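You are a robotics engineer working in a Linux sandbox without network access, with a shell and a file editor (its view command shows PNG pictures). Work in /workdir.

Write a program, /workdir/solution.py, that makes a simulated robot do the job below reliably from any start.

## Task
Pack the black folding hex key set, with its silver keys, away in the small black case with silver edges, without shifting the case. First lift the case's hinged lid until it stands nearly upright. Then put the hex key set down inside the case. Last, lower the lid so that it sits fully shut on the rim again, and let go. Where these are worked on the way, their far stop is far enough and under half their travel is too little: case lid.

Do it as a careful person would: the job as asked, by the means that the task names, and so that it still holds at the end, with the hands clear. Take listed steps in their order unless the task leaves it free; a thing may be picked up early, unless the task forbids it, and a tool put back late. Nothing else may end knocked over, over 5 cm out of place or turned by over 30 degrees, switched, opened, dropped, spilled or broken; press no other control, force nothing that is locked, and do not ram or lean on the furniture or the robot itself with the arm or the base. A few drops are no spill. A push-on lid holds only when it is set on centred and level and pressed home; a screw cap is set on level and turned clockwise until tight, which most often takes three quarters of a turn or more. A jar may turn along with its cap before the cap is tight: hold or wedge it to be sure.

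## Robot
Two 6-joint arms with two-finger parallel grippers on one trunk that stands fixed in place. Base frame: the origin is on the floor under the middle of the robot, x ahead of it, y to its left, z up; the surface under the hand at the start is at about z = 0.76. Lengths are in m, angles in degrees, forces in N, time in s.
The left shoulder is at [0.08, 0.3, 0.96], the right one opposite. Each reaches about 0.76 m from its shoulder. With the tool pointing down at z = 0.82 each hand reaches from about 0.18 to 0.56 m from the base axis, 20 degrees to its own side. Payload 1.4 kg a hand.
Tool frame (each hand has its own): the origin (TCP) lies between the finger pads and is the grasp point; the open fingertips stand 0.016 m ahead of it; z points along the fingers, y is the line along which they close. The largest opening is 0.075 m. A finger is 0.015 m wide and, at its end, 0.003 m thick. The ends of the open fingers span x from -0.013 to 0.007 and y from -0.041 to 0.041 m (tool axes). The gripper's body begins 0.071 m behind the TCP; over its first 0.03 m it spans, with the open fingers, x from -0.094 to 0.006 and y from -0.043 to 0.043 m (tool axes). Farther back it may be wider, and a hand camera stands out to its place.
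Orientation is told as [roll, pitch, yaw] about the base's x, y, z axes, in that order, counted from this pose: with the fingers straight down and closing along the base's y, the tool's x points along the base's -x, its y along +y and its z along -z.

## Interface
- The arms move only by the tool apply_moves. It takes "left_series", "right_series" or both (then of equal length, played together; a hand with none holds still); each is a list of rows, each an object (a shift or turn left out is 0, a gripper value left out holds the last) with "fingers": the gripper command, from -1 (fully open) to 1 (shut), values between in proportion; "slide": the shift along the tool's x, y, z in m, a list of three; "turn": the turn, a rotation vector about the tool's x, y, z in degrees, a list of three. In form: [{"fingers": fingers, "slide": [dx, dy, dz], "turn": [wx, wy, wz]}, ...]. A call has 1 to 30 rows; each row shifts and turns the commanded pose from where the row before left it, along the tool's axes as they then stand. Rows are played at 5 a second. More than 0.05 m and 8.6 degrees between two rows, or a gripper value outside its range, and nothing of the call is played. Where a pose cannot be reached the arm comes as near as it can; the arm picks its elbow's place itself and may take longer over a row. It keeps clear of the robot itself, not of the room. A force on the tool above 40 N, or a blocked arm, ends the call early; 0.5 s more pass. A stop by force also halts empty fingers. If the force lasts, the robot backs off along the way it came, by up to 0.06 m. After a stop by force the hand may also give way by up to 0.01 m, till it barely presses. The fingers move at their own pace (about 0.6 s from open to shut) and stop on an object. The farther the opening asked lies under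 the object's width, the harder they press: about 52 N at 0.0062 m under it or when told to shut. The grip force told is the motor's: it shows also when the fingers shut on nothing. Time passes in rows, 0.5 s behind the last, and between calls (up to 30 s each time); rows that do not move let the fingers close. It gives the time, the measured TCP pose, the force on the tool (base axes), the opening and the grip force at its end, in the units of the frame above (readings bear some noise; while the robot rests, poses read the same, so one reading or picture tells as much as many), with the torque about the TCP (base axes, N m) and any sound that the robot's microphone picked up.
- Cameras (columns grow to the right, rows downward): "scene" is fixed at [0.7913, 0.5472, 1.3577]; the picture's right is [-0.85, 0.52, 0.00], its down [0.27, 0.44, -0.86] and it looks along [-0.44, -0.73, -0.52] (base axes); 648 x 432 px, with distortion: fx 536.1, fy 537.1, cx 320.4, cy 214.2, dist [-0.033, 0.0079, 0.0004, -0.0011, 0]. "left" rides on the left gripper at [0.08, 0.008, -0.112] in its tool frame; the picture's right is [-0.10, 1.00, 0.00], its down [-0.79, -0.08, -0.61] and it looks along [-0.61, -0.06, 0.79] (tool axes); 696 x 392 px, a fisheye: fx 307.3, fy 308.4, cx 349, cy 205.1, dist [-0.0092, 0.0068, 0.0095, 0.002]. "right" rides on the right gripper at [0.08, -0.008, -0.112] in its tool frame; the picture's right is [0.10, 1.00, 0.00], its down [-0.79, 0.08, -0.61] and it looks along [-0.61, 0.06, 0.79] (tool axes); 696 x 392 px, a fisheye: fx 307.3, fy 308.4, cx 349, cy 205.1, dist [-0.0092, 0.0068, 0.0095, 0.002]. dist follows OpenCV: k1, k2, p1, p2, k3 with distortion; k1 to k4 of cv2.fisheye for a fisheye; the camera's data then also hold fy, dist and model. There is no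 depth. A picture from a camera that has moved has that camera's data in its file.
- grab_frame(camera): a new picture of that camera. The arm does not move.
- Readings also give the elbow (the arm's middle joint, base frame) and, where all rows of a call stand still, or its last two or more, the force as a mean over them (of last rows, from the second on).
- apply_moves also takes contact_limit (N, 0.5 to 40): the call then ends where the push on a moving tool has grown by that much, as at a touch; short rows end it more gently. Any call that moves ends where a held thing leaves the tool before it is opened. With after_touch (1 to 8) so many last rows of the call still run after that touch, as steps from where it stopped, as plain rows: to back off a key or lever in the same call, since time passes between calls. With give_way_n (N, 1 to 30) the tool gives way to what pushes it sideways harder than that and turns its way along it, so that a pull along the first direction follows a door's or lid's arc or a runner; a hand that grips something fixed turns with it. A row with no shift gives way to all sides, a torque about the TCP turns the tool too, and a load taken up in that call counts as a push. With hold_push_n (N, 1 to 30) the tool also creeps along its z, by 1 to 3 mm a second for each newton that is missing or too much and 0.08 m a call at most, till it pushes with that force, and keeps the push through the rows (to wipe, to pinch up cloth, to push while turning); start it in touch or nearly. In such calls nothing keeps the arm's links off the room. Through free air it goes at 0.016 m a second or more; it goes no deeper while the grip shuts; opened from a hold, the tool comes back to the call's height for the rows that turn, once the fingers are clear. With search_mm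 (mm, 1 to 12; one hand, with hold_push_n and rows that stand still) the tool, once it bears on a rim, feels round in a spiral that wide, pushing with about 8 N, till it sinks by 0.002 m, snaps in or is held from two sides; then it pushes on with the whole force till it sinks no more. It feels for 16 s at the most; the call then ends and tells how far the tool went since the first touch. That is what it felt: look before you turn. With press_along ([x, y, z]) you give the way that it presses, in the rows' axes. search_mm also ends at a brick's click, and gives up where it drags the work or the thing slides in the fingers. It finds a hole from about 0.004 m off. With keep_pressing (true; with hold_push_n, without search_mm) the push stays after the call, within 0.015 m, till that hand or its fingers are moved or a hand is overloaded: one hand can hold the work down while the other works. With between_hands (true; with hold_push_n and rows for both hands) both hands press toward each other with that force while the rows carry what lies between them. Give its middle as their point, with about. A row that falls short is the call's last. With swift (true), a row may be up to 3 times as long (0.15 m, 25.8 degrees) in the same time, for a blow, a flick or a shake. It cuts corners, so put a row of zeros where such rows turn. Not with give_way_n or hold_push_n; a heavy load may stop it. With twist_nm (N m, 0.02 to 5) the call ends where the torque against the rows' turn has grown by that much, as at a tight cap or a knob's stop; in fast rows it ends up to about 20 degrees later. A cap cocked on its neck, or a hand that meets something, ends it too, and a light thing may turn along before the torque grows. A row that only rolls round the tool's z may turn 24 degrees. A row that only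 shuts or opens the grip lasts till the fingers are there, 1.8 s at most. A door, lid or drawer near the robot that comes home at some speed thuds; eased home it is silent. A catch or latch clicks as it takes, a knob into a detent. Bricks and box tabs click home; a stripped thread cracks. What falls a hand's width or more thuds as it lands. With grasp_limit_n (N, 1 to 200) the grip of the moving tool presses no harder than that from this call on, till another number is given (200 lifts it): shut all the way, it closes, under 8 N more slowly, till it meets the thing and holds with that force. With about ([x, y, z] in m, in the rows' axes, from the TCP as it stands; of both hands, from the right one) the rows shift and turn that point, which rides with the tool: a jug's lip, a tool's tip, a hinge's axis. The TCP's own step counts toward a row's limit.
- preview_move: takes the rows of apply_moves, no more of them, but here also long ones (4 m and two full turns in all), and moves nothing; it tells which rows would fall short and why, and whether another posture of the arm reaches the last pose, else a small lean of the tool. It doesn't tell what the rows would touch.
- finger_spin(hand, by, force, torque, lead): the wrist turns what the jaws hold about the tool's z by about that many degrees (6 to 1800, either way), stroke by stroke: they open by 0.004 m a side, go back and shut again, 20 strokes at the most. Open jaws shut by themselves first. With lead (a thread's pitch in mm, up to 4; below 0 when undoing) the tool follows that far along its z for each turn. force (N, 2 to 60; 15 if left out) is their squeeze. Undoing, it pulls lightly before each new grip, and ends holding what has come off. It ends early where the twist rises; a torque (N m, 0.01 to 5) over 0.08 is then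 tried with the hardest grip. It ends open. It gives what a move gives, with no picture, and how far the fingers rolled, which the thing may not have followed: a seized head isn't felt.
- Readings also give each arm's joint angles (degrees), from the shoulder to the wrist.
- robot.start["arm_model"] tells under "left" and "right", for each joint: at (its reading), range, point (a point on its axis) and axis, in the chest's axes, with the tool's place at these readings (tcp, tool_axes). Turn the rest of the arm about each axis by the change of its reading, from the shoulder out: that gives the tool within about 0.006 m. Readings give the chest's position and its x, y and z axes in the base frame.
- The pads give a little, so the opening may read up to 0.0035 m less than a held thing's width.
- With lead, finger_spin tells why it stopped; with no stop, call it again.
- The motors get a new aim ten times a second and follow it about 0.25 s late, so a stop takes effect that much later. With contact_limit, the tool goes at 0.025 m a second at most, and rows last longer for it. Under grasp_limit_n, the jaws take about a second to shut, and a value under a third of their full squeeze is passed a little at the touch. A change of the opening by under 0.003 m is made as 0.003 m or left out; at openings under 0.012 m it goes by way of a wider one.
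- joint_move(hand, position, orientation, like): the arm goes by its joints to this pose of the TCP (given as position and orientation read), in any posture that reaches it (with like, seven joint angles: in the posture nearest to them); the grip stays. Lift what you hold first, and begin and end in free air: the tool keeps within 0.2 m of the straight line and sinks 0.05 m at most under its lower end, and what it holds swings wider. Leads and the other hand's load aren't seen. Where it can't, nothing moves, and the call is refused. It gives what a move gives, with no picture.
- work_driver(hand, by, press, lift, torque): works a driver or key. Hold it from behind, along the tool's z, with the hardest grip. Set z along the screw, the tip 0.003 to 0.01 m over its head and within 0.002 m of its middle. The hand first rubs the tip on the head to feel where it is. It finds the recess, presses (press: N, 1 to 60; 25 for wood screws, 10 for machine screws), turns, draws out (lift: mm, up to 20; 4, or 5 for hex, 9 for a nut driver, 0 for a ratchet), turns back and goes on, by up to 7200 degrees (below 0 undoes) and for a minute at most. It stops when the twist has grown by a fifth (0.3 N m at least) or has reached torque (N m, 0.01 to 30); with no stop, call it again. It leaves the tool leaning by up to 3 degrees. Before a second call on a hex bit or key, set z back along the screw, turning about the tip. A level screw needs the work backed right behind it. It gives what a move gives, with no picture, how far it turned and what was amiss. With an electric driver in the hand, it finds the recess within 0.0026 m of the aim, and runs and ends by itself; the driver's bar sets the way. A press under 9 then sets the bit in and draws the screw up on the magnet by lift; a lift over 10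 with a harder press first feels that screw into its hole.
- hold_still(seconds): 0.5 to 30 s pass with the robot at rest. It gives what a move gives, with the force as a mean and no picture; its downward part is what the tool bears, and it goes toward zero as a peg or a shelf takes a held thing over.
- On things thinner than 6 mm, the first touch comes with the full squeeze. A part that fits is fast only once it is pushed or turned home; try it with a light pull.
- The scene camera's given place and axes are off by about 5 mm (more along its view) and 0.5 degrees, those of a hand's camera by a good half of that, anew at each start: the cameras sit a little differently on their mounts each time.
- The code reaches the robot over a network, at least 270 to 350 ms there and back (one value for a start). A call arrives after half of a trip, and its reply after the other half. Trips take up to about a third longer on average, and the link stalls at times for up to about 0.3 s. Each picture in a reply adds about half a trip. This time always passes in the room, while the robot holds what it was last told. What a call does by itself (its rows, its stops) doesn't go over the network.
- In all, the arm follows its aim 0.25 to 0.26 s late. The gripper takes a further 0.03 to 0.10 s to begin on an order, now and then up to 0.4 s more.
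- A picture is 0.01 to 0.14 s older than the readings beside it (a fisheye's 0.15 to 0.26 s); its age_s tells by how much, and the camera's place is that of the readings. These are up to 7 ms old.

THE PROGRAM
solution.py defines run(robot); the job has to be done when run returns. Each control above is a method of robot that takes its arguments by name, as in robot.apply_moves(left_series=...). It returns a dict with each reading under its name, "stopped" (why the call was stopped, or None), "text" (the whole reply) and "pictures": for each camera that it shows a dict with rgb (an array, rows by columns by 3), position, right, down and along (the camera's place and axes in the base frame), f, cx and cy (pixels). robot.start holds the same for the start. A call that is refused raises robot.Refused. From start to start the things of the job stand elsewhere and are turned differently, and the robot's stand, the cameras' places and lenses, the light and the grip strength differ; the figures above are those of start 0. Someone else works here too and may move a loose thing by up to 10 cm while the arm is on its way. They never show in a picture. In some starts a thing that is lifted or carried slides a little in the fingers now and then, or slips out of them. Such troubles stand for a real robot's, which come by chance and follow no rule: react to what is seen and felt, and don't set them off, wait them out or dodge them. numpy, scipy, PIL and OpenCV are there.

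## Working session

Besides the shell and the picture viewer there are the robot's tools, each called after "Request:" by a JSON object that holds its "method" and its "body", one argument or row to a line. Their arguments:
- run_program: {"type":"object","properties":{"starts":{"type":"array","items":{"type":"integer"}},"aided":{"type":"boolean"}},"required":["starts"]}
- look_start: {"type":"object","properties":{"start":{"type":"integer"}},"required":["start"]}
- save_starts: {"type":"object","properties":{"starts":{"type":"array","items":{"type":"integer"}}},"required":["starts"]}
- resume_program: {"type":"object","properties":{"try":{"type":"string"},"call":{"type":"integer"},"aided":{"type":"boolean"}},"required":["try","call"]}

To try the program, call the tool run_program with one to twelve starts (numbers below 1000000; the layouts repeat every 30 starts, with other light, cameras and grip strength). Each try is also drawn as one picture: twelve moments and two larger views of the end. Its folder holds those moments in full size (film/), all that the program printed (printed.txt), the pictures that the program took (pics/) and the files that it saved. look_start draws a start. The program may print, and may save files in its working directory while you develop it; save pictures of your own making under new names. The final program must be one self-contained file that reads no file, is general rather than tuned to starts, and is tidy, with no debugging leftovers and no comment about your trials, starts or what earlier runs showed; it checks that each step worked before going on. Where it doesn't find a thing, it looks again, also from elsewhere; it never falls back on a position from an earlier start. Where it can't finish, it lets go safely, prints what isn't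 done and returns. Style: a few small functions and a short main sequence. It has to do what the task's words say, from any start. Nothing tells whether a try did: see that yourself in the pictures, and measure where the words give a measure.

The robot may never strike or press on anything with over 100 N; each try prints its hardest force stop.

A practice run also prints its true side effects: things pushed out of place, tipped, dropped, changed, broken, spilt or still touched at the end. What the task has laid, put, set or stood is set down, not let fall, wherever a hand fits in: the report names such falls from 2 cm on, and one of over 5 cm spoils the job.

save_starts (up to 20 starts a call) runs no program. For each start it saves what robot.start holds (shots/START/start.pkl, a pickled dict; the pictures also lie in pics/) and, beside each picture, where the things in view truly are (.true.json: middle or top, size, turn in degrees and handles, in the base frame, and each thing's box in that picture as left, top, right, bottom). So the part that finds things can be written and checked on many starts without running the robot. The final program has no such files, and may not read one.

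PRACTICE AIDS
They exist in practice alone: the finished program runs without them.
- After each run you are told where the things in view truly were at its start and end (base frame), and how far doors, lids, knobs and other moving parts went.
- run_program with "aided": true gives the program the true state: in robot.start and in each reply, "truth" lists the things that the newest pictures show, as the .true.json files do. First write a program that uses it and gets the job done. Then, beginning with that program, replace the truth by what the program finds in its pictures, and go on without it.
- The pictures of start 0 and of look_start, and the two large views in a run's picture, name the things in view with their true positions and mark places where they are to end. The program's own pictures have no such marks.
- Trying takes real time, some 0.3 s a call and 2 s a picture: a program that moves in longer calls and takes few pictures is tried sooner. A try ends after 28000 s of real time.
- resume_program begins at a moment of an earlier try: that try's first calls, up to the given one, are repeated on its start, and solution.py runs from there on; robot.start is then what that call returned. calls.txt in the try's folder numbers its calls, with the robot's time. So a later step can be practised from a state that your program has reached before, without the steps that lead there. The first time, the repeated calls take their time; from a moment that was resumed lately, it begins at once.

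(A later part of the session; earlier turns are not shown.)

```bash
cd /workdir; cat dev/p1.py
```

```text
"""Opens the small case, sets the hex key set down inside it and shuts the lid.

Things are found by fitting edge models to the pictures. Each contact is planned for the hand that reaches it best,
measured again with that hand's camera just before the touch, and checked afterwards.
"""
import cv2
import numpy as np
from numpy.linalg import inv, norm
from scipy.linalg import eigvalsh
from scipy.ndimage import map_coordinates
from scipy.spatial import ConvexHull
from scipy.spatial.transform import Rotation

X, Y, Z = np.eye(3)
TABLE, CLUTTER = 0.76, 0.83


class Setback(Exception):
    """One attempt at a step went wrong; the step can be tried again."""


class Unfinished(Exception):
    """The job cannot be completed."""


# ---------------------------------------------------------------- geometry

def unit(v):
    return v / (norm(v, axis=-1, keepdims=True) + 1e-12)


def rot(axis, degrees=1.0):
    v = np.asarray(axis, float) * np.asarray(degrees, float)[..., None]
    return Rotation.from_rotvec(v.reshape(-1, 3), degrees=True).as_matrix().reshape(v.shape + (3,))


def turn_of(R):
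    return Rotation.from_matrix(R).as_rotvec(degrees=True)


def frame(R=np.eye(3), p=(0, 0, 0)):
    R, p = np.asarray(R), np.asarray(p)
    T = np.zeros(np.broadcast_shapes(R.shape[:-2], p.shape[:-1]) + (4, 4))
    T[..., :3, :3], T[..., :3, 3], T[..., 3, 3] = R, p, 1
    return T


def shift(p):
    return frame(p=p)


def about(R, point):
    return frame(R, point - R @ point)


def place(T, points):
    return points @ np.swapaxes(T[..., :3, :3], -1, -2) + T[..., None, :3, 3]


def grid(*axes):
    return np.stack(np.meshgrid(*axes, indexing='ij'), -1).reshape(-1, len(axes)).astype(float)


def over(value):
    return np.maximum(value, 0)


def cheapest(cost, low, high, count):
    """The numbers between low and high with the least cost: random samples, then ever closer ones round the best."""
    rng, low, high = np.random.default_rng(0), np.array(low, float), np.array(high, float)
    x = rng.uniform(low, high, (count, len(low)))
    for spread in (0.1, 0.06, 0.04, 0.02, 0.01, 0.005, 0):
        costs = np.concatenate([cost(part) for part in np.array_split(x, len(x) // 2000 + 1)])
        best = x[costs.argsort()[:count // 100]]
        noise = rng.normal(0, spread, (20 * len(best), len(low))) * (high - low)
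        x = np.r_[best, np.clip(np.repeat(best, 20, 0) + noise, low, high)]
    return costs.min(), best[0]


def around(x, low, high):
    """Narrow bounds round the numbers x, within the wide ones."""
    reach = 0.04 * np.subtract(high, low)
    return np.maximum(x - reach * (np.abs(x) > reach), low), np.minimum(x + reach * (np.abs(x) > reach), high)


# ---------------------------------------------------------------- edge models in pictures

AIR, BLACK, METAL, GREY, HIDDEN = range(5)


class Solid:
    """A convex part: its bounding planes, and points and directions along its edges."""

    def __init__(self, look, *corners):
        corners = np.concatenate(corners)
        self.look, self.planes = look, np.unique(ConvexHull(corners).equations.round(6), axis=0)
        on = np.abs(corners @ self.planes[:, :3].T + self.planes[:, 3]) < 1e-5
        points, along = [], []
        for i, j in zip(*np.nonzero(np.triu(on.astype(int) @ on.T >= 2, 1))):
            edge = corners[j] - corners[i]
            n = int(norm(edge) / 0.004) + 1
            points += [corners[i] + edge * (k + 0.5) / n for k in range(n)]
            along += [unit(edge)] * n
        self.points, self.along = np.array(points), np.array(along)

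    def hit(self, origin, rays):
        """How far along each ray the part is met; 9 where it is missed."""
        slope = rays @ self.planes[:, :3].T + 1e-12
        t = -(self.planes[:, :3] @ origin + self.planes[:, 3]) / slope
        enter, leave = np.where(slope < 0, t, 0).max(1), np.where(slope > 0, t, 9).min(1)
        return np.where(enter < leave, enter, 9)


class Picture:
    """A picture as two planes: red, in which black parts stand out, and red less blue, in which grey ones do."""

    def __init__(self, data):
        self.data = data
        self.pose = frame(np.stack([data[k] for k in ('right', 'down', 'along')], 1), data['position'])
        rgb = cv2.GaussianBlur(data['rgb'].astype(np.float32), (0, 0), 0.7)
        self.planes = np.stack([rgb[..., 0], over(rgb[..., 0] - rgb[..., 2])])

    @property
    def eye(self):
        return self.pose[:3, 3]

    def pixel(self, points):
        x, y, z = np.moveaxis((points - self.eye) @ self.pose[:3, :3], -1, 0)
        c, r = self.data, np.hypot(x, y) + 1e-9
        if c['model'] == 'fisheye':
            a, terms = np.minimum(np.arctan2(r, z), 1.5), c['dist']
        else:
            a, terms = np.minimum(r / np.maximum(z, 1e-6), 1.5), c['dist'][:2]
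        scale = a * np.polyval([*terms[::-1], 1], a * a) / r
        return np.stack([c['cx'] + c['f'] * x * scale, c['cy'] + c['fy'] * y * scale], -1)

    def inside(self, uv):
        c = self.data
        framed = ((uv > 3) & (uv < np.array(c['rgb'].shape[1::-1]) - 4)).all(-1)
        return framed & (np.hypot(uv[..., 0] - c['cx'], uv[..., 1] - c['cy']) < 1.08 * c['f'])

    def value(self, plane, uv, order=1):
        return map_coordinates(self.planes, np.broadcast_arrays(plane, uv[..., 1], uv[..., 0]), order=order, mode='nearest')


class Outline:
    """The edges of a scene, a list of (solids, pose), that show in a picture as a step from dark to light."""

    def __init__(self, pic, scene, count=9999):
        parts = [(g, s, T, inv(T)) for g, (solids, T) in enumerate(scene) for s in solids]
        drawn = [part for part in parts if part[1].look != HIDDEN]
        group = np.concatenate([[g] * len(s.points) for g, s, _, _ in drawn])
        rays = np.concatenate([place(T, s.points) for _, s, T, _ in drawn]) - pic.eye
        along = np.concatenate([s.along @ T[:3, :3].T for _, s, T, _ in drawn])
        reach = norm(rays, axis=1)
        across = unit(np.cross(along, rays)) * reach[:, None] / pic.data['f']
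        fan = np.concatenate([rays + k * across for k in (-1.7, -0.3, 0.3, 1.7, 0)])
        hits = np.stack([s.hit(place(back, pic.eye)[0], fan @ back[:3, :3].T) for _, s, _, back in parts])
        depth, first = hits.min(0).reshape(5, -1), hits.argmin(0).reshape(5, -1)
        looks = np.where(depth < 9, np.array([s.look for _, s, _, _ in parts])[first], AIR)[:4]
        black = (looks[1:3] == BLACK).any(0)
        dark = looks == np.where(black, BLACK, GREY)
        shown = (dark[0] == dark[1]) & (dark[1] != dark[2]) & (dark[2] == dark[3]) & (black | (looks == AIR).any(0))
        shown &= (looks != HIDDEN).all(0) & (depth[4] > 1 - 0.002 / reach) & pic.inside(pic.pixel(rays + pic.eye))
        shown &= shown.cumsum() % max(1, shown.sum() // count) == 0
        ends = pic.eye + np.stack([rays, rays + across * np.where(dark[1], 1, -1)[:, None]], 1)
        self.pic, self.plane, self.size = pic, np.where(black, 0, 1)[shown], shown.sum()
        self.local = [place(inv(T), ends[shown & (group == g)].reshape(-1, 3)) for g, (_, T) in enumerate(scene)]

    def pixels(self, scene):
        """Where the edges lie for other poses of the scene, and the way to their lighter side."""
        uv = self.pic.pixel(np.concatenate([place(T, p) for (_, T), p in zip(scene, self.local) if len(p)], -2))
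        return uv[..., ::2, :], unit(uv[..., 1::2, :] - uv[..., ::2, :])

    def contrast(self, scene, *steps):
        uv, normal = self.pixels(scene)
        dark, light = (np.stack([self.pic.value(self.plane, uv + side * k * normal, 0) for k in steps]) for side in (-1, 1))
        return (np.clip((light - dark) / (light + dark + 25), -0.2, 0.5) * self.pic.inside(uv)).mean((0, -1))

    def offsets(self, uv, normal, span):
        """For each edge point: how far along its normal the picture's step lies, and how clear it is."""
        t = np.arange(-span - 2, span + 2.1, 0.5)
        line = self.pic.value(self.plane[:, None], uv[:, None] + t[:, None] * normal[:, None])
        rise, level, t = line[:, 4:] - line[:, :-4], line[:, 4:] + line[:, :-4] + 25, t[3:-3]
        peak = (rise[:, 1:-1] >= rise[:, :-2]) & (rise[:, 1:-1] >= rise[:, 2:])
        clear = np.minimum(rise / level, 0.3)[:, 1:-1] / 0.3 * peak
        n, i = np.arange(len(uv)), (clear * np.exp(-0.7 * (t / span) ** 2)).argmax(1)
        a, b, c = rise[n, i], rise[n, i + 1], rise[n, i + 2]
        return t[i] + 0.25 * np.clip((a - c) / (a - 2 * b + c - 1e-6), -1, 1), np.clip(clear[n, i] * 2 - 0.4, 0, 1)


def fit(pic, model, prior, sigma, start, spans):
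    """Adjusts the numbers of model(numbers) till its edges lie on the picture's. Gives a score and the numbers.

    The score is the share of edges found; it is low unless they are found in both directions of the picture.
    """
    x, sigma = np.array(start, float), np.asarray(sigma, float)
    for span in spans:
        edges = Outline(pic, model(x))
        if edges.size < 20:
            return 0.0, x
        uv, normal = edges.pixels(model(x))
        offset, clear = edges.offsets(uv, normal, span)
        J = ((edges.pixels(model(x + 0.01 * np.diag(sigma)))[0] - uv) * normal).sum(-1).T * 100
        step, pull = np.zeros(len(x)), (prior - x) / np.where(sigma > 0, sigma, np.inf)
        for scale in (0.6, 0.4, 0.3, 0.3):
            w = 0.3 * clear / (1 + ((offset - J @ step) / (scale * span)) ** 2) ** 2
            step = np.linalg.solve(J.T * w @ J + np.eye(len(x)), J.T * w @ offset + pull)
        x += step * sigma
    found = clear * np.exp(-((offset - J @ step) / 1.5) ** 2)
    ways = normal.T * np.where(edges.plane, 0.4, 1)
    shares = eigvalsh(ways * found @ normal + 0.5 * np.eye(2), ways @ normal + np.eye(2))
    return float(np.sqrt(shares.prod())), x


def best_fit(pic, model, prior, sigma, starts, spans=(14, 10, 7, 5, 3, 2)):
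    return max((fit(pic, model, prior, sigma, x, spans) for x in starts), key=lambda result: result[0])


def peaks(scores, tries, apart, count):
    found = []
    for _ in range(count):
        found.append(tries[scores.argmax()])
        scores = np.where((np.abs(tries - found[-1]) < apart).all(1), -9, scores)
    return found


# ---------------------------------------------------------------- the things
# The case's x runs along the hinge, its y from the front to the hinge; both things have their origin under their middle.

RIM, LID_TOP, FLOOR = 0.09, 0.11, 0.004
HALF = np.array([0.0675, 0.0376])
HINGE = np.array([0, 0.038, RIM])
KEYS_MIDDLE = np.array([0, 0, 0.0095])


def strip(i, j, heights):
    corners = HALF + [(-0.009, 0.0001), (0.0001, -0.009), (0.0018, 0.0018)]
    return Solid(METAL, [(i * x, j * y, z) for x, y in corners for z in heights])


def slab(look, heights, wider=0.0):
    return Solid(look, grid(*np.outer(HALF + wider, [-1, 1]), heights))


def side_plate(s):
    outline = [(-0.046, 0.003), (-0.043, 0), (0.042, 0), (0.047, 0.005), (0.047, 0.0135), (0.042, 0.0185), (-0.043, 0.0185), (-0.046, 0.0155)]
    return Solid(BLACK, [(x, s * y, z) for x, z in outline for y in (0.0113, 0.0154)])


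BODY = [slab(BLACK, (0, RIM + 0.0001))] + [strip(i, j, (0, RIM)) for i in (-1, 1) for j in (-1, 1)]
LID = [slab(BLACK, (RIM - 0.0001, 0.105)), slab(METAL, (0.105, LID_TOP), 0.0003), slab(GREY, (LID_TOP, LID_TOP + 0.0001), 0.0003),
       Solid(GREY, grid((-0.05, -0.03), (-0.0415, -0.0377), (0.1, 0.1127))), strip(-1, -1, (RIM, 0.105)), strip(1, -1, (RIM, 0.105))]
KEYS = [side_plate(-1), side_plate(1), Solid(BLACK, grid((-0.0395, 0.0415), (-0.0144, 0.0144), (0, 0.0025))),
        Solid(METAL, grid([0.0434], (-0.0095, 0.0095), (0.006, 0.0173)), grid([-0.009], [0.0095], (0.0295, 0.0325)),
              grid([-0.029], [-0.0095], (0.02, 0.025)))]


def hinged(angle):
    return about(rot(-X, angle), HINGE)


def rolled(angle):
    """The hex key set as it lies when it is rolled about its long axis."""
    return shift(0.006 * np.abs(np.sin(np.radians(angle)))[..., None] * Z) @ about(rot(X, angle), KEYS_MIDDLE)


class Thing:
    """What is known of a thing. Its angle is that of the lid, or the roll of the hex key set."""

    def __init__(self, name, parts, size, height, angle_doubt):
        self.name, self.parts, self.size, self.height, self.angle_doubt = name, parts, size, height, angle_doubt
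        self.place, self.yaw, self.angle, self.angles = None, 0.0, 0.0, [0]

    @property
    def pose(self):
        return frame(rot(Z, self.yaw), self.place)

    def model(self, pivot, mask):
        """The scene for the numbers: place (3), yaw, the camera's error as a turn about the pivot (3), angle."""
        return lambda x: self.parts(about(rot(x[..., 4:7]), pivot) @ frame(rot(Z, x[..., 3]), x[..., :3]), x[..., 7]) + mask

    def search(self, pic, angle, doubt, mask):
        """Tries every place and yaw where the picture shows something black on the wooden top."""
        model, pitch, turn = self.model(pic.eye, mask), 0.003 + 0.025 * self.size, np.eye(8)[3]
        spots = grid(np.arange(0.2, 0.85, pitch), np.arange(-0.45, 0.45, pitch), [TABLE], *[[0]] * 4, [angle])
        uv, (red, warm) = pic.pixel(spots[:, :3] + 0.3 * self.size * Z), pic.planes
        wood = ((warm > 0.25 * red) & (red > 0.5 * np.median(red))).astype(np.float32)
        likely = cv2.erode(red, np.ones((int(self.size * 300),) * 2)) < 0.3 * np.median(red) + 15
        likely &= cv2.blur(wood, (int(self.size * 1000) + 30,) * 2) > 0.25
        spots = spots[pic.inside(uv) & (map_coordinates(likely, uv.T[::-1], order=0) > 0)]
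        if not len(spots):
            return 0.0, None
        spots[:, 3] = np.degrees(np.arctan2(*(spots[:, :2] - pic.eye[:2]).T[::-1]))
        middle = spots[norm(pic.pixel(spots[:, :3]) - [pic.data['cx'], 0.7 * pic.data['cy']], axis=1).argmin()]
        turns, scores = np.arange(0, 360, 9)[:, None] * turn, []
        for t in turns:
            edges = Outline(pic, model(middle + t), 40)
            scores.append(edges.contrast(model(spots + t), pitch * 550) if edges.size else np.zeros(len(spots)))
        starts = peaks(np.concatenate(scores), np.concatenate(spots + turns[:, None]), [0.02, 0.02, 1, 25, 1, 1, 1, 1], 12)
        sigma = [0.02, 0.02, 0.002, 15, doubt, doubt, doubt, self.angle_doubt * (angle > 0)]
        return max((fit(pic, model, x, sigma, x, (6, 4, 3, 2)) for s in starts for x in (s, s + 180 * turn)), key=lambda result: result[0])
```

```bash
cd /workdir; cat dev/p2.py
```

```text
# ---------------------------------------------------------------- the arms
# Joints are base, shoulder, elbow (0 when stretched), wrist pitch, wrist yaw and roll.

UPPER, FORE, LINK, HAND, OFFSET = 0.264, 0.2522, 0.074, 0.1663, 0.044
LOWEST, HIGHEST = np.array([[-100, -60, 12, -84, -84, -113], [100, 110, 140, 84, 84, 113]])
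STICK = np.array([0.19, 0.66, 0.36, 0.28, 0.3, 0.25])
PARKED = np.array([0, -48, 118, 48, 0, 0.0])
WIDE = 0.075


def to_joints(root, T):
    """The joint angles for tool poses. Beyond the arm's reach the elbow's angle is negative."""
    x, z = T[..., :3, 0], T[..., :3, 2]
    w = T[..., :3, 3] - OFFSET * x - HAND * z - root
    out = unit(w * [1, 1, 0])
    pitch = np.arctan2(-z[..., 2], (z * out).sum(-1))
    r, h = (w * out).sum(-1) - LINK * np.cos(pitch) - 0.02, w[..., 2] + LINK * np.sin(pitch)
    stretch = (r * r + h * h - UPPER ** 2 - FORE ** 2) / (2 * UPPER * FORE)
    elbow = np.arccos(np.clip(stretch, -1, 1)) - over(stretch - 1)
    shoulder = np.arctan2(r, h) - np.arctan2(FORE * np.sin(elbow), UPPER + FORE * np.cos(elbow))
    down = -np.sin(pitch)[..., None] * out - np.cos(pitch)[..., None] * Z
    yaw = np.arcsin(np.clip((z * np.cross(Z, out)).sum(-1), -1, 1))
    roll = np.arctan2((x * np.cross(z, down)).sum(-1), (x * down).sum(-1))
    wrist = pitch - shoulder - elbow + np.radians(76.24)
    return np.degrees(np.stack([np.arctan2(w[..., 1], w[..., 0]), shoulder, elbow, wrist, yaw, roll], -1))


def to_pose(root, q):
    base, shoulder, elbow, pitch, yaw, roll = np.moveaxis(q, -1, 0)
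    return (frame(rot(Z, base), root) @ frame(rot(Y, shoulder), 0.02 * X) @ frame(rot(Y, elbow), UPPER * Z)
            @ frame(rot(Y, pitch + 13.76), FORE * Z) @ frame(rot(X, -yaw), LINK * Z) @ frame(rot(Z, roll)) @ shift([OFFSET, 0, HAND]))


def strain(q):
    """A cost that is small for easy postures, and 10 or more beyond the joints' limits or with the wrist at the stand."""
    wrist = UPPER * np.exp(1j * np.radians(q[..., 1])) + FORE * np.exp(1j * np.radians(q[..., 1] + q[..., 2]))
    at_stand = 100 * over(np.minimum(0.18 - wrist.imag * np.cos(np.radians(q[..., 0])), -wrist.real))
    beyond = (over(LOWEST - q) + over(q - HIGHEST)).sum(-1) + at_stand
    near = (over(1 - np.minimum(q - LOWEST, HIGHEST - q) / [9, 9, 25, 9, 9, 9]) ** 2).sum(-1)
    return near + 0.2 * (q[..., 4] / 90) ** 2 + 10 * (beyond > 0) + beyond


def hand_points(gap):
    """Points on the fingers, the gripper's body, its motor and its camera, in the tool's frame."""
    fingers = [(x, s * (gap / 2 + np.interp(-z, [-0.016, 0.015, 0.052], [0.003, 0.007, 0.021])), z)
               for z in np.linspace(0.016, -0.062, 10) for x in np.linspace(0.007, z - 0.024, 2 + int((0.02 - z) / 0.025)) for s in (-1, 1)]
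    body = grid(np.linspace(-0.094, 0.006, 5), np.linspace(-0.043, 0.043, 5), (-0.071, -0.1))
    body = body[(np.abs(body[:, 0] + 0.044) > 0.04) | (np.abs(body[:, 1]) > 0.04)]
    motor = np.concatenate(rot(Z, np.arange(0, 360, 45))[:, None] @ grid([0.033], [0], (-0.125, -0.155, -0.19))[..., None])[..., 0] - OFFSET * X
    return np.r_[fingers, body, motor, grid((0.063, 0.105), (-0.025, 0.025), (-0.1, -0.145)), grid((0.02, 0.04), [0], [-0.12])]


def finger(s):
    tip = grid((0.0073, -0.0042), (-s * 0.0004, s * 0.0022), [0.0131])
    middle = grid((0.0078, -0.033), (s * 0.0008, s * 0.0069), [-0.015])
    return [Solid(BLACK, tip, middle), Solid(BLACK, middle, grid((0.0085, -0.075), (s * 0.0008, s * 0.0216), [-0.052]))]


FINGERS = {s: finger(s) for s in (-1, 1)}
FINGER_MASKS = {s: [Solid(HIDDEN, grid((0.01, -0.012), (-s * 0.003, s * 0.006), [0.018]), grid((0.01, -0.09), (-s * 0.003, s * 0.024), (-0.052, -0.07)))]
                for s in (-1, 1)}
BODY_MASK = [Solid(HIDDEN, grid((-0.1, 0.012), (-0.07, 0.07), (-0.2, -0.045)))]
KEYS_MASK = [Solid(HIDDEN, grid((-0.051, 0.051), (-0.019, 0.019), (-0.003, 0.03)))]
KEYS_POINTS = np.r_[grid(np.linspace(-0.046, 0.046, 9), (-0.0155, 0.0155), (0, 0.019)), [(-0.009, 0.01, 0.033), (-0.03, -0.01, 0.026)]]


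class Hand:
    """One arm. It keeps what its camera has shown of its errors: the camera's mount and the twist of the whole hand."""

    def __init__(self, robot, name):
        self.robot, self.name, self.side = robot, name, 1 if name == 'left' else -1
        self.root = np.array(robot.start['chest position']) + [0.06, 0.3 * self.side, 0]
        self.signs, self.zeros = np.array([-self.side, 1, 1, 1, self.side, -self.side]), np.array([0, 0, 13.76, 0, 90, 0])
        self.note(robot.start)
        self.aim, self.lag, self.way = self.read, np.zeros(6), np.zeros(6)
        self.twist, self.doubt = np.eye(3), 3.0
        self.mount = inv(self.pose()) @ Picture(robot.start['pictures'][name]).pose
        self.given_mount, self.mount_score = self.mount, 0.4
        self.load = None  # the pose of the hex key set in the tool's frame, while it is held
        self.way_out = []  # the poses through which it draws back from its present work

    def note(self, reply):
        self.read = (np.delete(reply[self.name + '_joint angles'], 2) - self.zeros) * self.signs
        self.gap = reply[self.name + '_finger_gap']

    def pose(self, q=None):
        T = to_pose(self.root, self.read if q is None else q)
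        return frame(self.twist @ T[..., :3, :3], T[..., :3, 3])

    def joints(self, T):
        return to_joints(self.root, frame(self.twist.T @ T[..., :3, :3], T[..., :3, 3]))

    def points(self):
        own = hand_points(self.gap)
        return own if self.load is None else np.r_[own, place(self.load, KEYS_POINTS)]

    def check(self, reply):
        self.note(reply)
        if reply['stopped'] or 'short by' in reply['text']:
            self.aim, self.lag, self.way = self.read, np.zeros(6), np.zeros(6)
            raise Setback(reply['stopped'] or 'the arm fell short')

    def play(self, rows, **options):
        for i in range(0, len(rows), 30):
            self.check(self.robot.apply_moves(**{self.name + '_series': rows[i:i + 30]}, **options))

    def grip(self, gap, force=200):
        if abs(gap - self.gap) > 0.002:
            self.play([{'fingers': 1 - 2 * gap / WIDE}], grasp_limit_n=force)

    def jump(self, q):
        """Goes by the robot's own joint move, which also makes the commanded pose known exactly."""
        T, way = to_pose(self.root, q), np.clip(q - self.aim, -1, 1)
        angles = Rotation.from_matrix(T[:3, :3] @ rot(Y, 180)).as_euler('xyz', degrees=True)
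        like = np.insert(q * self.signs + self.zeros, 2, 0)
        try:
            self.check(self.robot.joint_move(hand=self.name, position=T[:3, 3].tolist(), orientation=angles.tolist(), like=like.tolist()))
        except self.robot.Refused as refusal:
            raise Setback(str(refusal))
        self.aim, self.lag, self.way = q, q - self.read, 0.4 * way

    def follow(self, path, pace):
        """Moves through these joint angles, commanding each joint ahead by what its friction holds it back."""
        aims, last, rows = [self.aim], self.read, []
        for q in path:
            way = np.where(np.abs(q - last) > 0.25 * STICK, np.sign(q - last), self.way)
            self.lag = self.lag + (way - self.way) * STICK
            count = int(max(norm((self.pose(q) - self.pose(last))[:3, 3]) / pace, norm(q - last) / (200 * pace))) + 1
            aims += list(np.linspace(last, q, count + 1)[1:] + self.lag)
            self.way, last = way, q
        poses = to_pose(self.root, np.array(aims))
        for step in inv(poses[:-1]) @ poses[1:]:
            turn = turn_of(step[:3, :3])
            count = int(max(norm(step[:3, 3]) / 0.049, norm(turn) / 8.5)) + 1
            rows += [{'slide': (step[:3, 3] @ rot(turn, k / count) / count).tolist(), 'turn': (turn / count).tolist()} for k in range(count)]
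        self.play(rows)
        self.aim, self.lag = aims[-1], np.clip(aims[-1] - self.read, -1.5 - 3 * STICK, 1.5 + 3 * STICK)

    def move(self, T, pace=0.006, tries=1):
        """Moves straight to a pose; with more tries, corrects what is left."""
        for _ in range(tries):
            now = self.pose()
            share = np.linspace(0, 1, int(norm((T - now)[:3, 3]) / 0.02) + 2)[1:]
            poses = frame(rot(turn_of(T[:3, :3] @ now[:3, :3].T), share) @ now[:3, :3], now[:3, 3] + np.outer(share, (T - now)[:3, 3]))
            self.follow(np.clip(self.joints(poses), LOWEST - 2, HIGHEST + 2), pace)
            if norm((T - self.pose())[:3, 3]) < 0.0017:
                return

    def picture(self):
        """A picture with the camera's pose corrected. Open fingers in it show how the camera sits on its mount."""
        pic = Picture(self.robot.grab_frame(camera=self.name)['pictures'][self.name])

        def fingers(x):
            T = pic.pose @ inv(self.given_mount) @ shift(x)
            return [(FINGERS[s], T @ shift(s * WIDE / 2 * Y)) for s in (-1, 1)] + [(BODY_MASK, T)]

        if self.gap > WIDE - 0.002:
            score, x = fit(pic, fingers, np.zeros(3), [0.003] * 3, np.zeros(3), (14, 10, 7, 5, 3, 2))
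            if score > self.mount_score:
                self.mount_score, self.mount = score, shift(-x) @ self.given_mount
        pic.pose = self.pose() @ self.mount
        return pic

    def mask(self, with_load=True):
        T = self.pose()
        own = [(FINGER_MASKS[s], T @ shift(s * self.gap / 2 * Y)) for s in (-1, 1)] + [(BODY_MASK, T)]
        return own + ([(KEYS_MASK, T @ self.load)] if with_load and self.load is not None else [])

    def look(self, thing, doubt, angles, others=()):
        """Measures a thing that lies about where it is thought to; tells whether it was seen, None if it is out of view."""
        pic = self.picture()
        model = thing.model(self.pose()[:3, 3], self.mask() + list(others))
        ray = unit(thing.place + thing.height * Z - pic.eye)
        side, steps = unit(np.cross(ray, pic.pose[:3, 1])), np.linspace(-3, 3, 29) * doubt
        moves = grid(steps, steps, [-self.doubt, 0, self.doubt])
        moves = np.c_[moves[:, :2] @ [side, np.cross(ray, side)], 0 * moves[:, 0], moves[:, 2:] * ray, 0 * moves[:, 0]]
        results = []
        for angle in angles:
            prior = np.r_[thing.place, thing.yaw, 0, 0, 0, angle]
            edges = Outline(pic, model(prior), 80)
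            if edges.size >= 30:
                starts = peaks(edges.contrast(model(prior + moves), 3, 8), prior + moves, [doubt] * 3 + [99] * 5, 3 if len(angles) < 3 else 1)
                sigma = [doubt, doubt, min(doubt, 0.008), 100 * doubt + 0.5] + [self.doubt] * 3 + [thing.angle_doubt * (len(angles) > 1 or angle > 0)]
                results.append(best_fit(pic, model, prior, sigma, starts))
        if not results:
            return None
        score, x = max(results, key=lambda result: result[0])
        if score > 0.45:
            thing.place, thing.yaw, thing.angle = x[:3], x[3], x[7]
            self.twist, self.doubt = rot(-x[4:7]) @ self.twist, 0.6
        return score > 0.45

    def look_at_load(self):
        """Measures how the hex key set sits between the fingers."""
        pic, T, mask = self.picture(), self.pose(), self.mask(with_load=False)

        def load(x):
            return shift(x[..., :3]) @ about(rot(x[..., 3:]), 0.007 * Z) @ self.load

        def model(x):
            return [(KEYS, T @ load(x))] + mask

        starts = grid((-0.006, 0, 0.006), [0], [0], [0], (-24, -12, 0, 12, 24), [0])
        score, x = best_fit(pic, model, np.zeros(6), [0.006, 0.0007, 0.004, 1.5, 12, 1], starts)
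        if score > 0.35:
            self.load = load(x)
```

```bash
cd /workdir; cat dev/p3.py
```

```text
# ---------------------------------------------------------------- plans

OPEN, SHUT = 86.0, -3.0
PINCH_GAP, PICK_GAP, RELEASE_GAP = 0.034, 0.05, 0.039
NO_PLAN = 10


def clearance(case, points, angle):
    """How far points are from the case and its lid; negative inside them."""
    gaps = []
    for T, low, high in ((case.pose, 0, RIM), (case.pose @ hinged(angle), RIM, LID_TOP)):
        d = np.abs(place(inv(T), points) - (low + high) / 2 * Z) - [*HALF, (high - low) / 2]
        gaps.append(norm(over(d), axis=-1) + np.minimum(d.max(-1), 0))
    return np.minimum(*gaps)


def lift_needed(case, points, margin, outside):
    """How far points, in the open case's frame, must be raised to be reached straight from above with this margin."""
    u, v = np.abs(points[..., 0]) - HALF[0], points[..., 1]
    wall = np.maximum(u, np.abs(v) - HALF[1])
    level = np.where(wall < -0.004 - margin, FLOOR, np.where(wall < 0.002 + margin, RIM + margin, outside))
    lid = (u < 0.002 + margin) & (v > HINGE[1] - 0.08 * np.cos(np.radians(case.angle)) - margin) & (v < 0.06 + margin)
    return (np.where(lid, 0.172 + margin, level) - points[..., 2]).max(-1)


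def stand_gap(points):
    return np.maximum(points[..., 0] - 0.215, points[..., 2] - 0.905)


def room(case, points):
    """How far points are from all that a travelling hand must keep clear of."""
    return np.minimum.reduce([clearance(case, points, case.angle), points[..., 2] - CLUTTER, stand_gap(points)])


def lowness(points):
    """A cost for hand points that come down among the other things on the top, or near the robot's stand."""
    lowest = points[..., 2].min(-1)
    return 20 * over(CLUTTER + 0.01 - lowest) + 2000 * over(TABLE + 0.02 - lowest) + 2000 * over(-stand_gap(points).min(-1))


def pointing(hand, target, heading, pitch, roll):
    """Tool axes for a heading that is counted from the line from the arm's base to the target."""
    way = target - hand.root
    return rot(Z, np.degrees(np.arctan2(way[1], way[0])) + heading) @ rot(Y, 90 + pitch) @ rot(Z, roll)


def plan_path(hand, goal, case):
    """Joint angles that lead to the goal through free air: the arm is raised on the way as little as will do."""
    lifts = grid((0, 4, 8, 12, 17, 23, 30, 40), (0, 0.7, 1.2, -0.5))
    raised = lifts[:, :1] * (np.outer(lifts[:, 1], [0, 0, 1, 0, 0, 0]) - [0, 1, 0, 0, 0, 0])
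    corners = [hand.read + 0 * raised, hand.read + raised, goal + raised, goal + 0 * raised]
    paths = np.concatenate([np.linspace(a, b, n, axis=1) for a, b, n in zip(corners, corners[1:], (12, 30, 12))], 1)
    at = place(hand.pose(paths), hand.points())
    free = room(case, at)
    wanted = np.minimum(*(free[:, [i]] + 0.5 * norm(at - at[:, [i]], axis=-1) for i in (0, -1))).clip(max=0.035)
    best = (1000 * over(wanted - free - 0.002).max((1, 2)) + 5 * strain(paths[:, 11:-11]).max(1) + lifts[:, 0] / 4).argmin()
    return [corner[best] for corner in corners[1:]] if best else [goal]


def plan_view(hand, thing, case, near):
    """Joint angles from which the hand's camera has the whole thing in view, close to the joint angles near."""
    middle, points = thing.place + (thing.height + 0.0003 * thing.angle * (thing is case)) * Z, hand.points()
    best = 0.16 + thing.size * 0.75 + 0.0005 * thing.angle * (thing is case)

    def pose(x):
        R = pointing(hand, middle, *x[..., :3].T)
        return frame(R, middle - (R @ (hand.mount[:3, 3] + x[..., 3:] * [-0.29, 0, 0.96])[..., None])[..., 0])

    def cost(x):
        q, at = hand.joints(pose(x)), place(pose(x), points)
        return strain(q) + 300 * over(0.04 - room(case, at).min(-1)) + 15 * (x[:, 3] - best) + (norm(q - near, axis=1) / 70) ** 2 + (over(55 - x[:, 1]) / 20) ** 2

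    return hand.joints(pose(cheapest(cost, [-60, 25, -100, best], [60, 88, 100, best + 0.15], 1000)[1]))


class LidWork:
    """A way to turn the lid: a point of the fingertips stays on a point of the lid, while the hand turns by a share of the lid's angle.

    The fingers pinch the tab from its sides; or, shut, they hook the tab from below, lift the lid's underside or push its top.
    The numbers are the hand's heading, pitch and roll, that share, which corner of the fingertips touches and where.
    """
    RANGES = {'pinch': ([-8, -88, -1, -0.5, 0, 0], [8, 88, 1, 1, 0, 0]),
              'hook': ([-85, -5, -113, -0.3, -1, 0], [85, 60, 113, 0.7, 1, 0]),
              'lift': ([-85, -15, -113, -0.3, -1, -0.05], [85, 85, 113, 0.7, 1, 0.05]),
              'push': ([-85, 5, -113, -0.3, -1, -0.04], [85, 90, 113, 0.7, 1, 0.04])}
    SPOTS = {'pinch': [-0.04, -0.04, 0.1105], 'hook': [-0.04, -0.04, 0.097], 'lift': [0, -0.025, 0.088], 'push': [0, -0.024, 0.113]}
    OUTWARD = {'pinch': [0, -0.5, 0.7], 'hook': [0, -1, -0.2], 'lift': [0, -1, -0.3], 'push': [0, 0, 1.5]}
    SLACK = 0.003

    def __init__(self, kind, hand, case, goal):
        self.kind, self.hand, self.case, self.start, self.goal = kind, hand, case, case.angle, goal
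        self.gap = PINCH_GAP if kind == 'pinch' else 0
        self.cost, self.numbers = cheapest(self.costs, *self.RANGES[kind], 1000)

    def adjust(self):
        self.cost, self.numbers = cheapest(self.costs, *around(self.numbers, *self.RANGES[self.kind]), 300)

    def contact(self, x):
        """The tool's axes at the start and the point of the fingertips."""
        if self.kind == 'pinch':
            R = rot(Z, self.case.yaw + x[..., 0]) @ rot(X, x[..., 1]) @ rot(Y, 180) @ rot(Z, np.where(x[..., 2] < 0, -90, 90))
            return R, np.array([0.0045, 0, 0.013])
        return pointing(self.hand, self.case.place, *x[..., :3].T), np.where(x[..., 4:5] < 0, [-0.0055, 0, 0.0135], [0.0045, 0, 0.0135])

    def pose(self, angle, away=0.0, x=None):
        """The tool's pose at an angle of the lid, drawn back from the contact by a distance."""
        x = self.numbers if x is None else x
        (R, tip), lid = self.contact(x), self.case.pose @ hinged(angle)
        R = rot(-lid[:3, 0], x[..., 3] * (angle - self.start)) @ R
        slack = self.SLACK * np.clip((angle - self.start) / 30, 0, 1) * (self.kind == 'pinch')
        spot = place(lid, self.SPOTS[self.kind] + x[..., 5:] * X - slack * Y).reshape(x.shape[:-1] + (3,))
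        back = unit(lid[:3, :3] @ self.OUTWARD[self.kind] - R[..., 2])
        return frame(R, spot - (R @ tip[..., None])[..., 0] + away * back)

    def progress(self):
        """The lid's angle that goes with where the hand is."""
        angles = np.arange(-6, 95.0)
        return angles[np.argmin([norm((self.pose(a) - self.hand.pose())[:3, 3]) for a in angles])]

    def costs(self, x):
        points, first, last = hand_points(self.gap), over(self.start), over(self.goal)
        wanted = np.minimum(0.12 * norm(points - self.contact(x)[1][..., None, :], axis=-1) - 0.004, 0.008)
        costs = []
        for angle, away in [(first, 0.04), (first, 0.02), (last, 0.035)] + [(a, 0) for a in np.linspace(first, last, 5)]:
            T = self.pose(angle, away, x)
            at, axes = place(T, points), (self.case.pose @ hinged(angle))[:3, :3].T @ T[:, :3, :3]
            clash = over(wanted - clearance(self.case, at, angle)).max(-1)
            costs.append(strain(self.hand.joints(T)) + lowness(at) + 2000 * clash + self.awkward(axes, x))
        return np.max(costs, 0) + 0.5 * np.mean(costs, 0) + 0.3 * x[:, 3] ** 2 + 0.3 * (x[:, 5] / 0.05) ** 2

    def awkward(self, axes, x):
        """How badly the tool's axes, given in the lid's frame, suit the contact."""
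        if self.kind == 'pinch':
            corner = unit(axes[:, :, 0] + axes[:, :, 2]) @ unit(Y - Z)
            return 1 + 1.2 * (1 - corner) ** 2 + 100 * over(0.1 - corner) + 0.5 * (x[:, 0] / 8) ** 2
        if self.kind == 'hook':
            return 2 + 10 * over(-axes[:, 2, 2] - 0.1) ** 2 + 10 * over(-axes[:, 2, 0] - 0.1) ** 2 + 3 * over(0.6 - axes[:, 1, 2])
        return 2 * over(0.6 - axes[:, 2, 2] * (1 if self.kind == 'lift' else -1)) ** 2


def plan_lid(hands, case, goal):
    """The easiest way to turn the lid toward the goal. While the tab is needed, it is turned half way at first."""
    half = (goal + case.angle) / 2 + 5 if abs(goal - case.angle) > 60 else goal
    ways = [('pinch', half), ('push', goal), ('push', half)] if goal < case.angle else [('pinch', half), ('hook', half), ('lift', goal), ('lift', half)]
    works = [LidWork(kind, hand, case, end) for kind, end in dict.fromkeys(ways) for hand in hands if kind != 'lift' or case.angle > 15]
    best = min(works, key=lambda work: work.cost + 0.5 * (work.goal != goal))
    if best.cost > NO_PLAN:
        raise Setback('the lid is out of reach')
    return best


def grasp(x):
    """The tool in the hex key set's frame, for: the place along the set, the tilt toward an end and which way round."""
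    R = rot(Y, 180 + x[..., 1]) @ rot(Z, np.where(x[..., 2] < 0, 180, 0))
    return frame(R, x[..., :1] * X + 0.0135 * Z - R @ [-0.001, 0, 0.007])


def pick_pose(keys, x):
    """The tool for a grasp; a fourth number leans it sideways."""
    lift = 0.022 * np.abs(np.sin(np.radians(x[..., 3:4]))) + place(rolled(keys.angle), KEYS_MIDDLE)[0, 2] - KEYS_MIDDLE[2]
    return keys.pose @ shift(lift * Z) @ about(rot(X, x[..., 3]), KEYS_MIDDLE) @ grasp(x)


def held(keys, x):
    """The pose of the hex key set in the tool's frame, once the fingers have shut on it."""
    return inv(grasp(x)) @ about(rot(X, keys.angle), KEYS_MIDDLE)


def pick_cost(hand, keys, case, x):
    T = pick_pose(keys, x)
    at, top = place(T, hand_points(PICK_GAP)), keys.place[2]
    blocked = over(lift_needed(case, place(inv(case.pose), at), 0.008, -1))
    sunk = over(top - at[..., 2].min(-1)) + 0.03 * over(top + 0.035 - at[:, 60:, 2].min(-1)) + over(top + 0.012 - at[:, 60:, 2].min(-1))
    reach = np.maximum(strain(hand.joints(T)), strain(hand.joints(shift(0.04 * Z) @ T)))
    return reach + 10 * (blocked > 0) + 100 * blocked + 2000 * sunk + (x[:, 3] / 20) ** 2 + 0.2 * (x[:, 0] / 0.036) ** 2


PLACINGS = [-90, -52, -180, -0.03, -0.02], [270, 52, 180, 0.03, 0.02]


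def placing(case, load, x):
    """The tool when the set is as deep in the case as it gets, the tool over the rim before that, and what it costs.

    The numbers are the set's heading, slope and roll, and where its middle is in the case.
    """
    lying = frame(rot(Z, x[:, 0]) @ rot(Y, x[:, 1]) @ rot(X, x[:, 2]), x[:, 3:5] @ [X, Y]) @ shift(-KEYS_MIDDLE)
    T = lying @ inv(load)
    keys, own = place(lying, KEYS_POINTS), place(T, hand_points(RELEASE_GAP))
    tight, easy = (np.maximum(lift_needed(case, keys, m + 0.001, 0.2), lift_needed(case, own, m, 0.04)) for m in (0.003, 0.007))
    lowest = keys[np.arange(len(x)), keys[..., 2].argmin(1)]
    fall, free_fall = tight - FLOOR - 0.01, tight + lowest[:, 2] - FLOOR
    space = HALF[0] - 0.004 + lowest[:, 0] * np.sign(lying[:, 0, 0] * x[:, 1])
    leaning = over(np.abs(x[:, 1]) - 40) / 30 * (30 * over(0.08 - space) + 4 * over(np.abs(lying[:, 1, 0]) - 0.5 * np.abs(lying[:, 0, 0])))
    cost = 60 * fall + 40 * free_fall + 400 * over(fall - 0.04) + 25 * np.minimum(easy - tight, 0.04) + leaning + 0.4 * (x[:, 2] / 90) ** 2
    down, above = (case.pose @ shift(lift[:, None] * Z) @ T for lift in (tight, np.maximum(tight, RIM + 0.012 - lowest[:, 2])))
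    return down, above, cost + lowness(place(down, hand_points(RELEASE_GAP)[60:]))


def placing_cost(hand, case, load, x):
    down, above, cost = placing(case, load, x)
    return cost + np.maximum(strain(hand.joints(down)), strain(hand.joints(above)))


def plan_pick(hand, keys, case):
    """The cost and numbers of the grasp from which the set can best be put into the case."""
    def cost(x):
        return pick_cost(hand, keys, case, x) + placing_cost(hand, case, held(keys, x), x[:, 4:])

    return cheapest(cost, [-0.037, -55, -1, -22] + PLACINGS[0], [0.037, 55, 1, 22] + PLACINGS[1], 40000)
```

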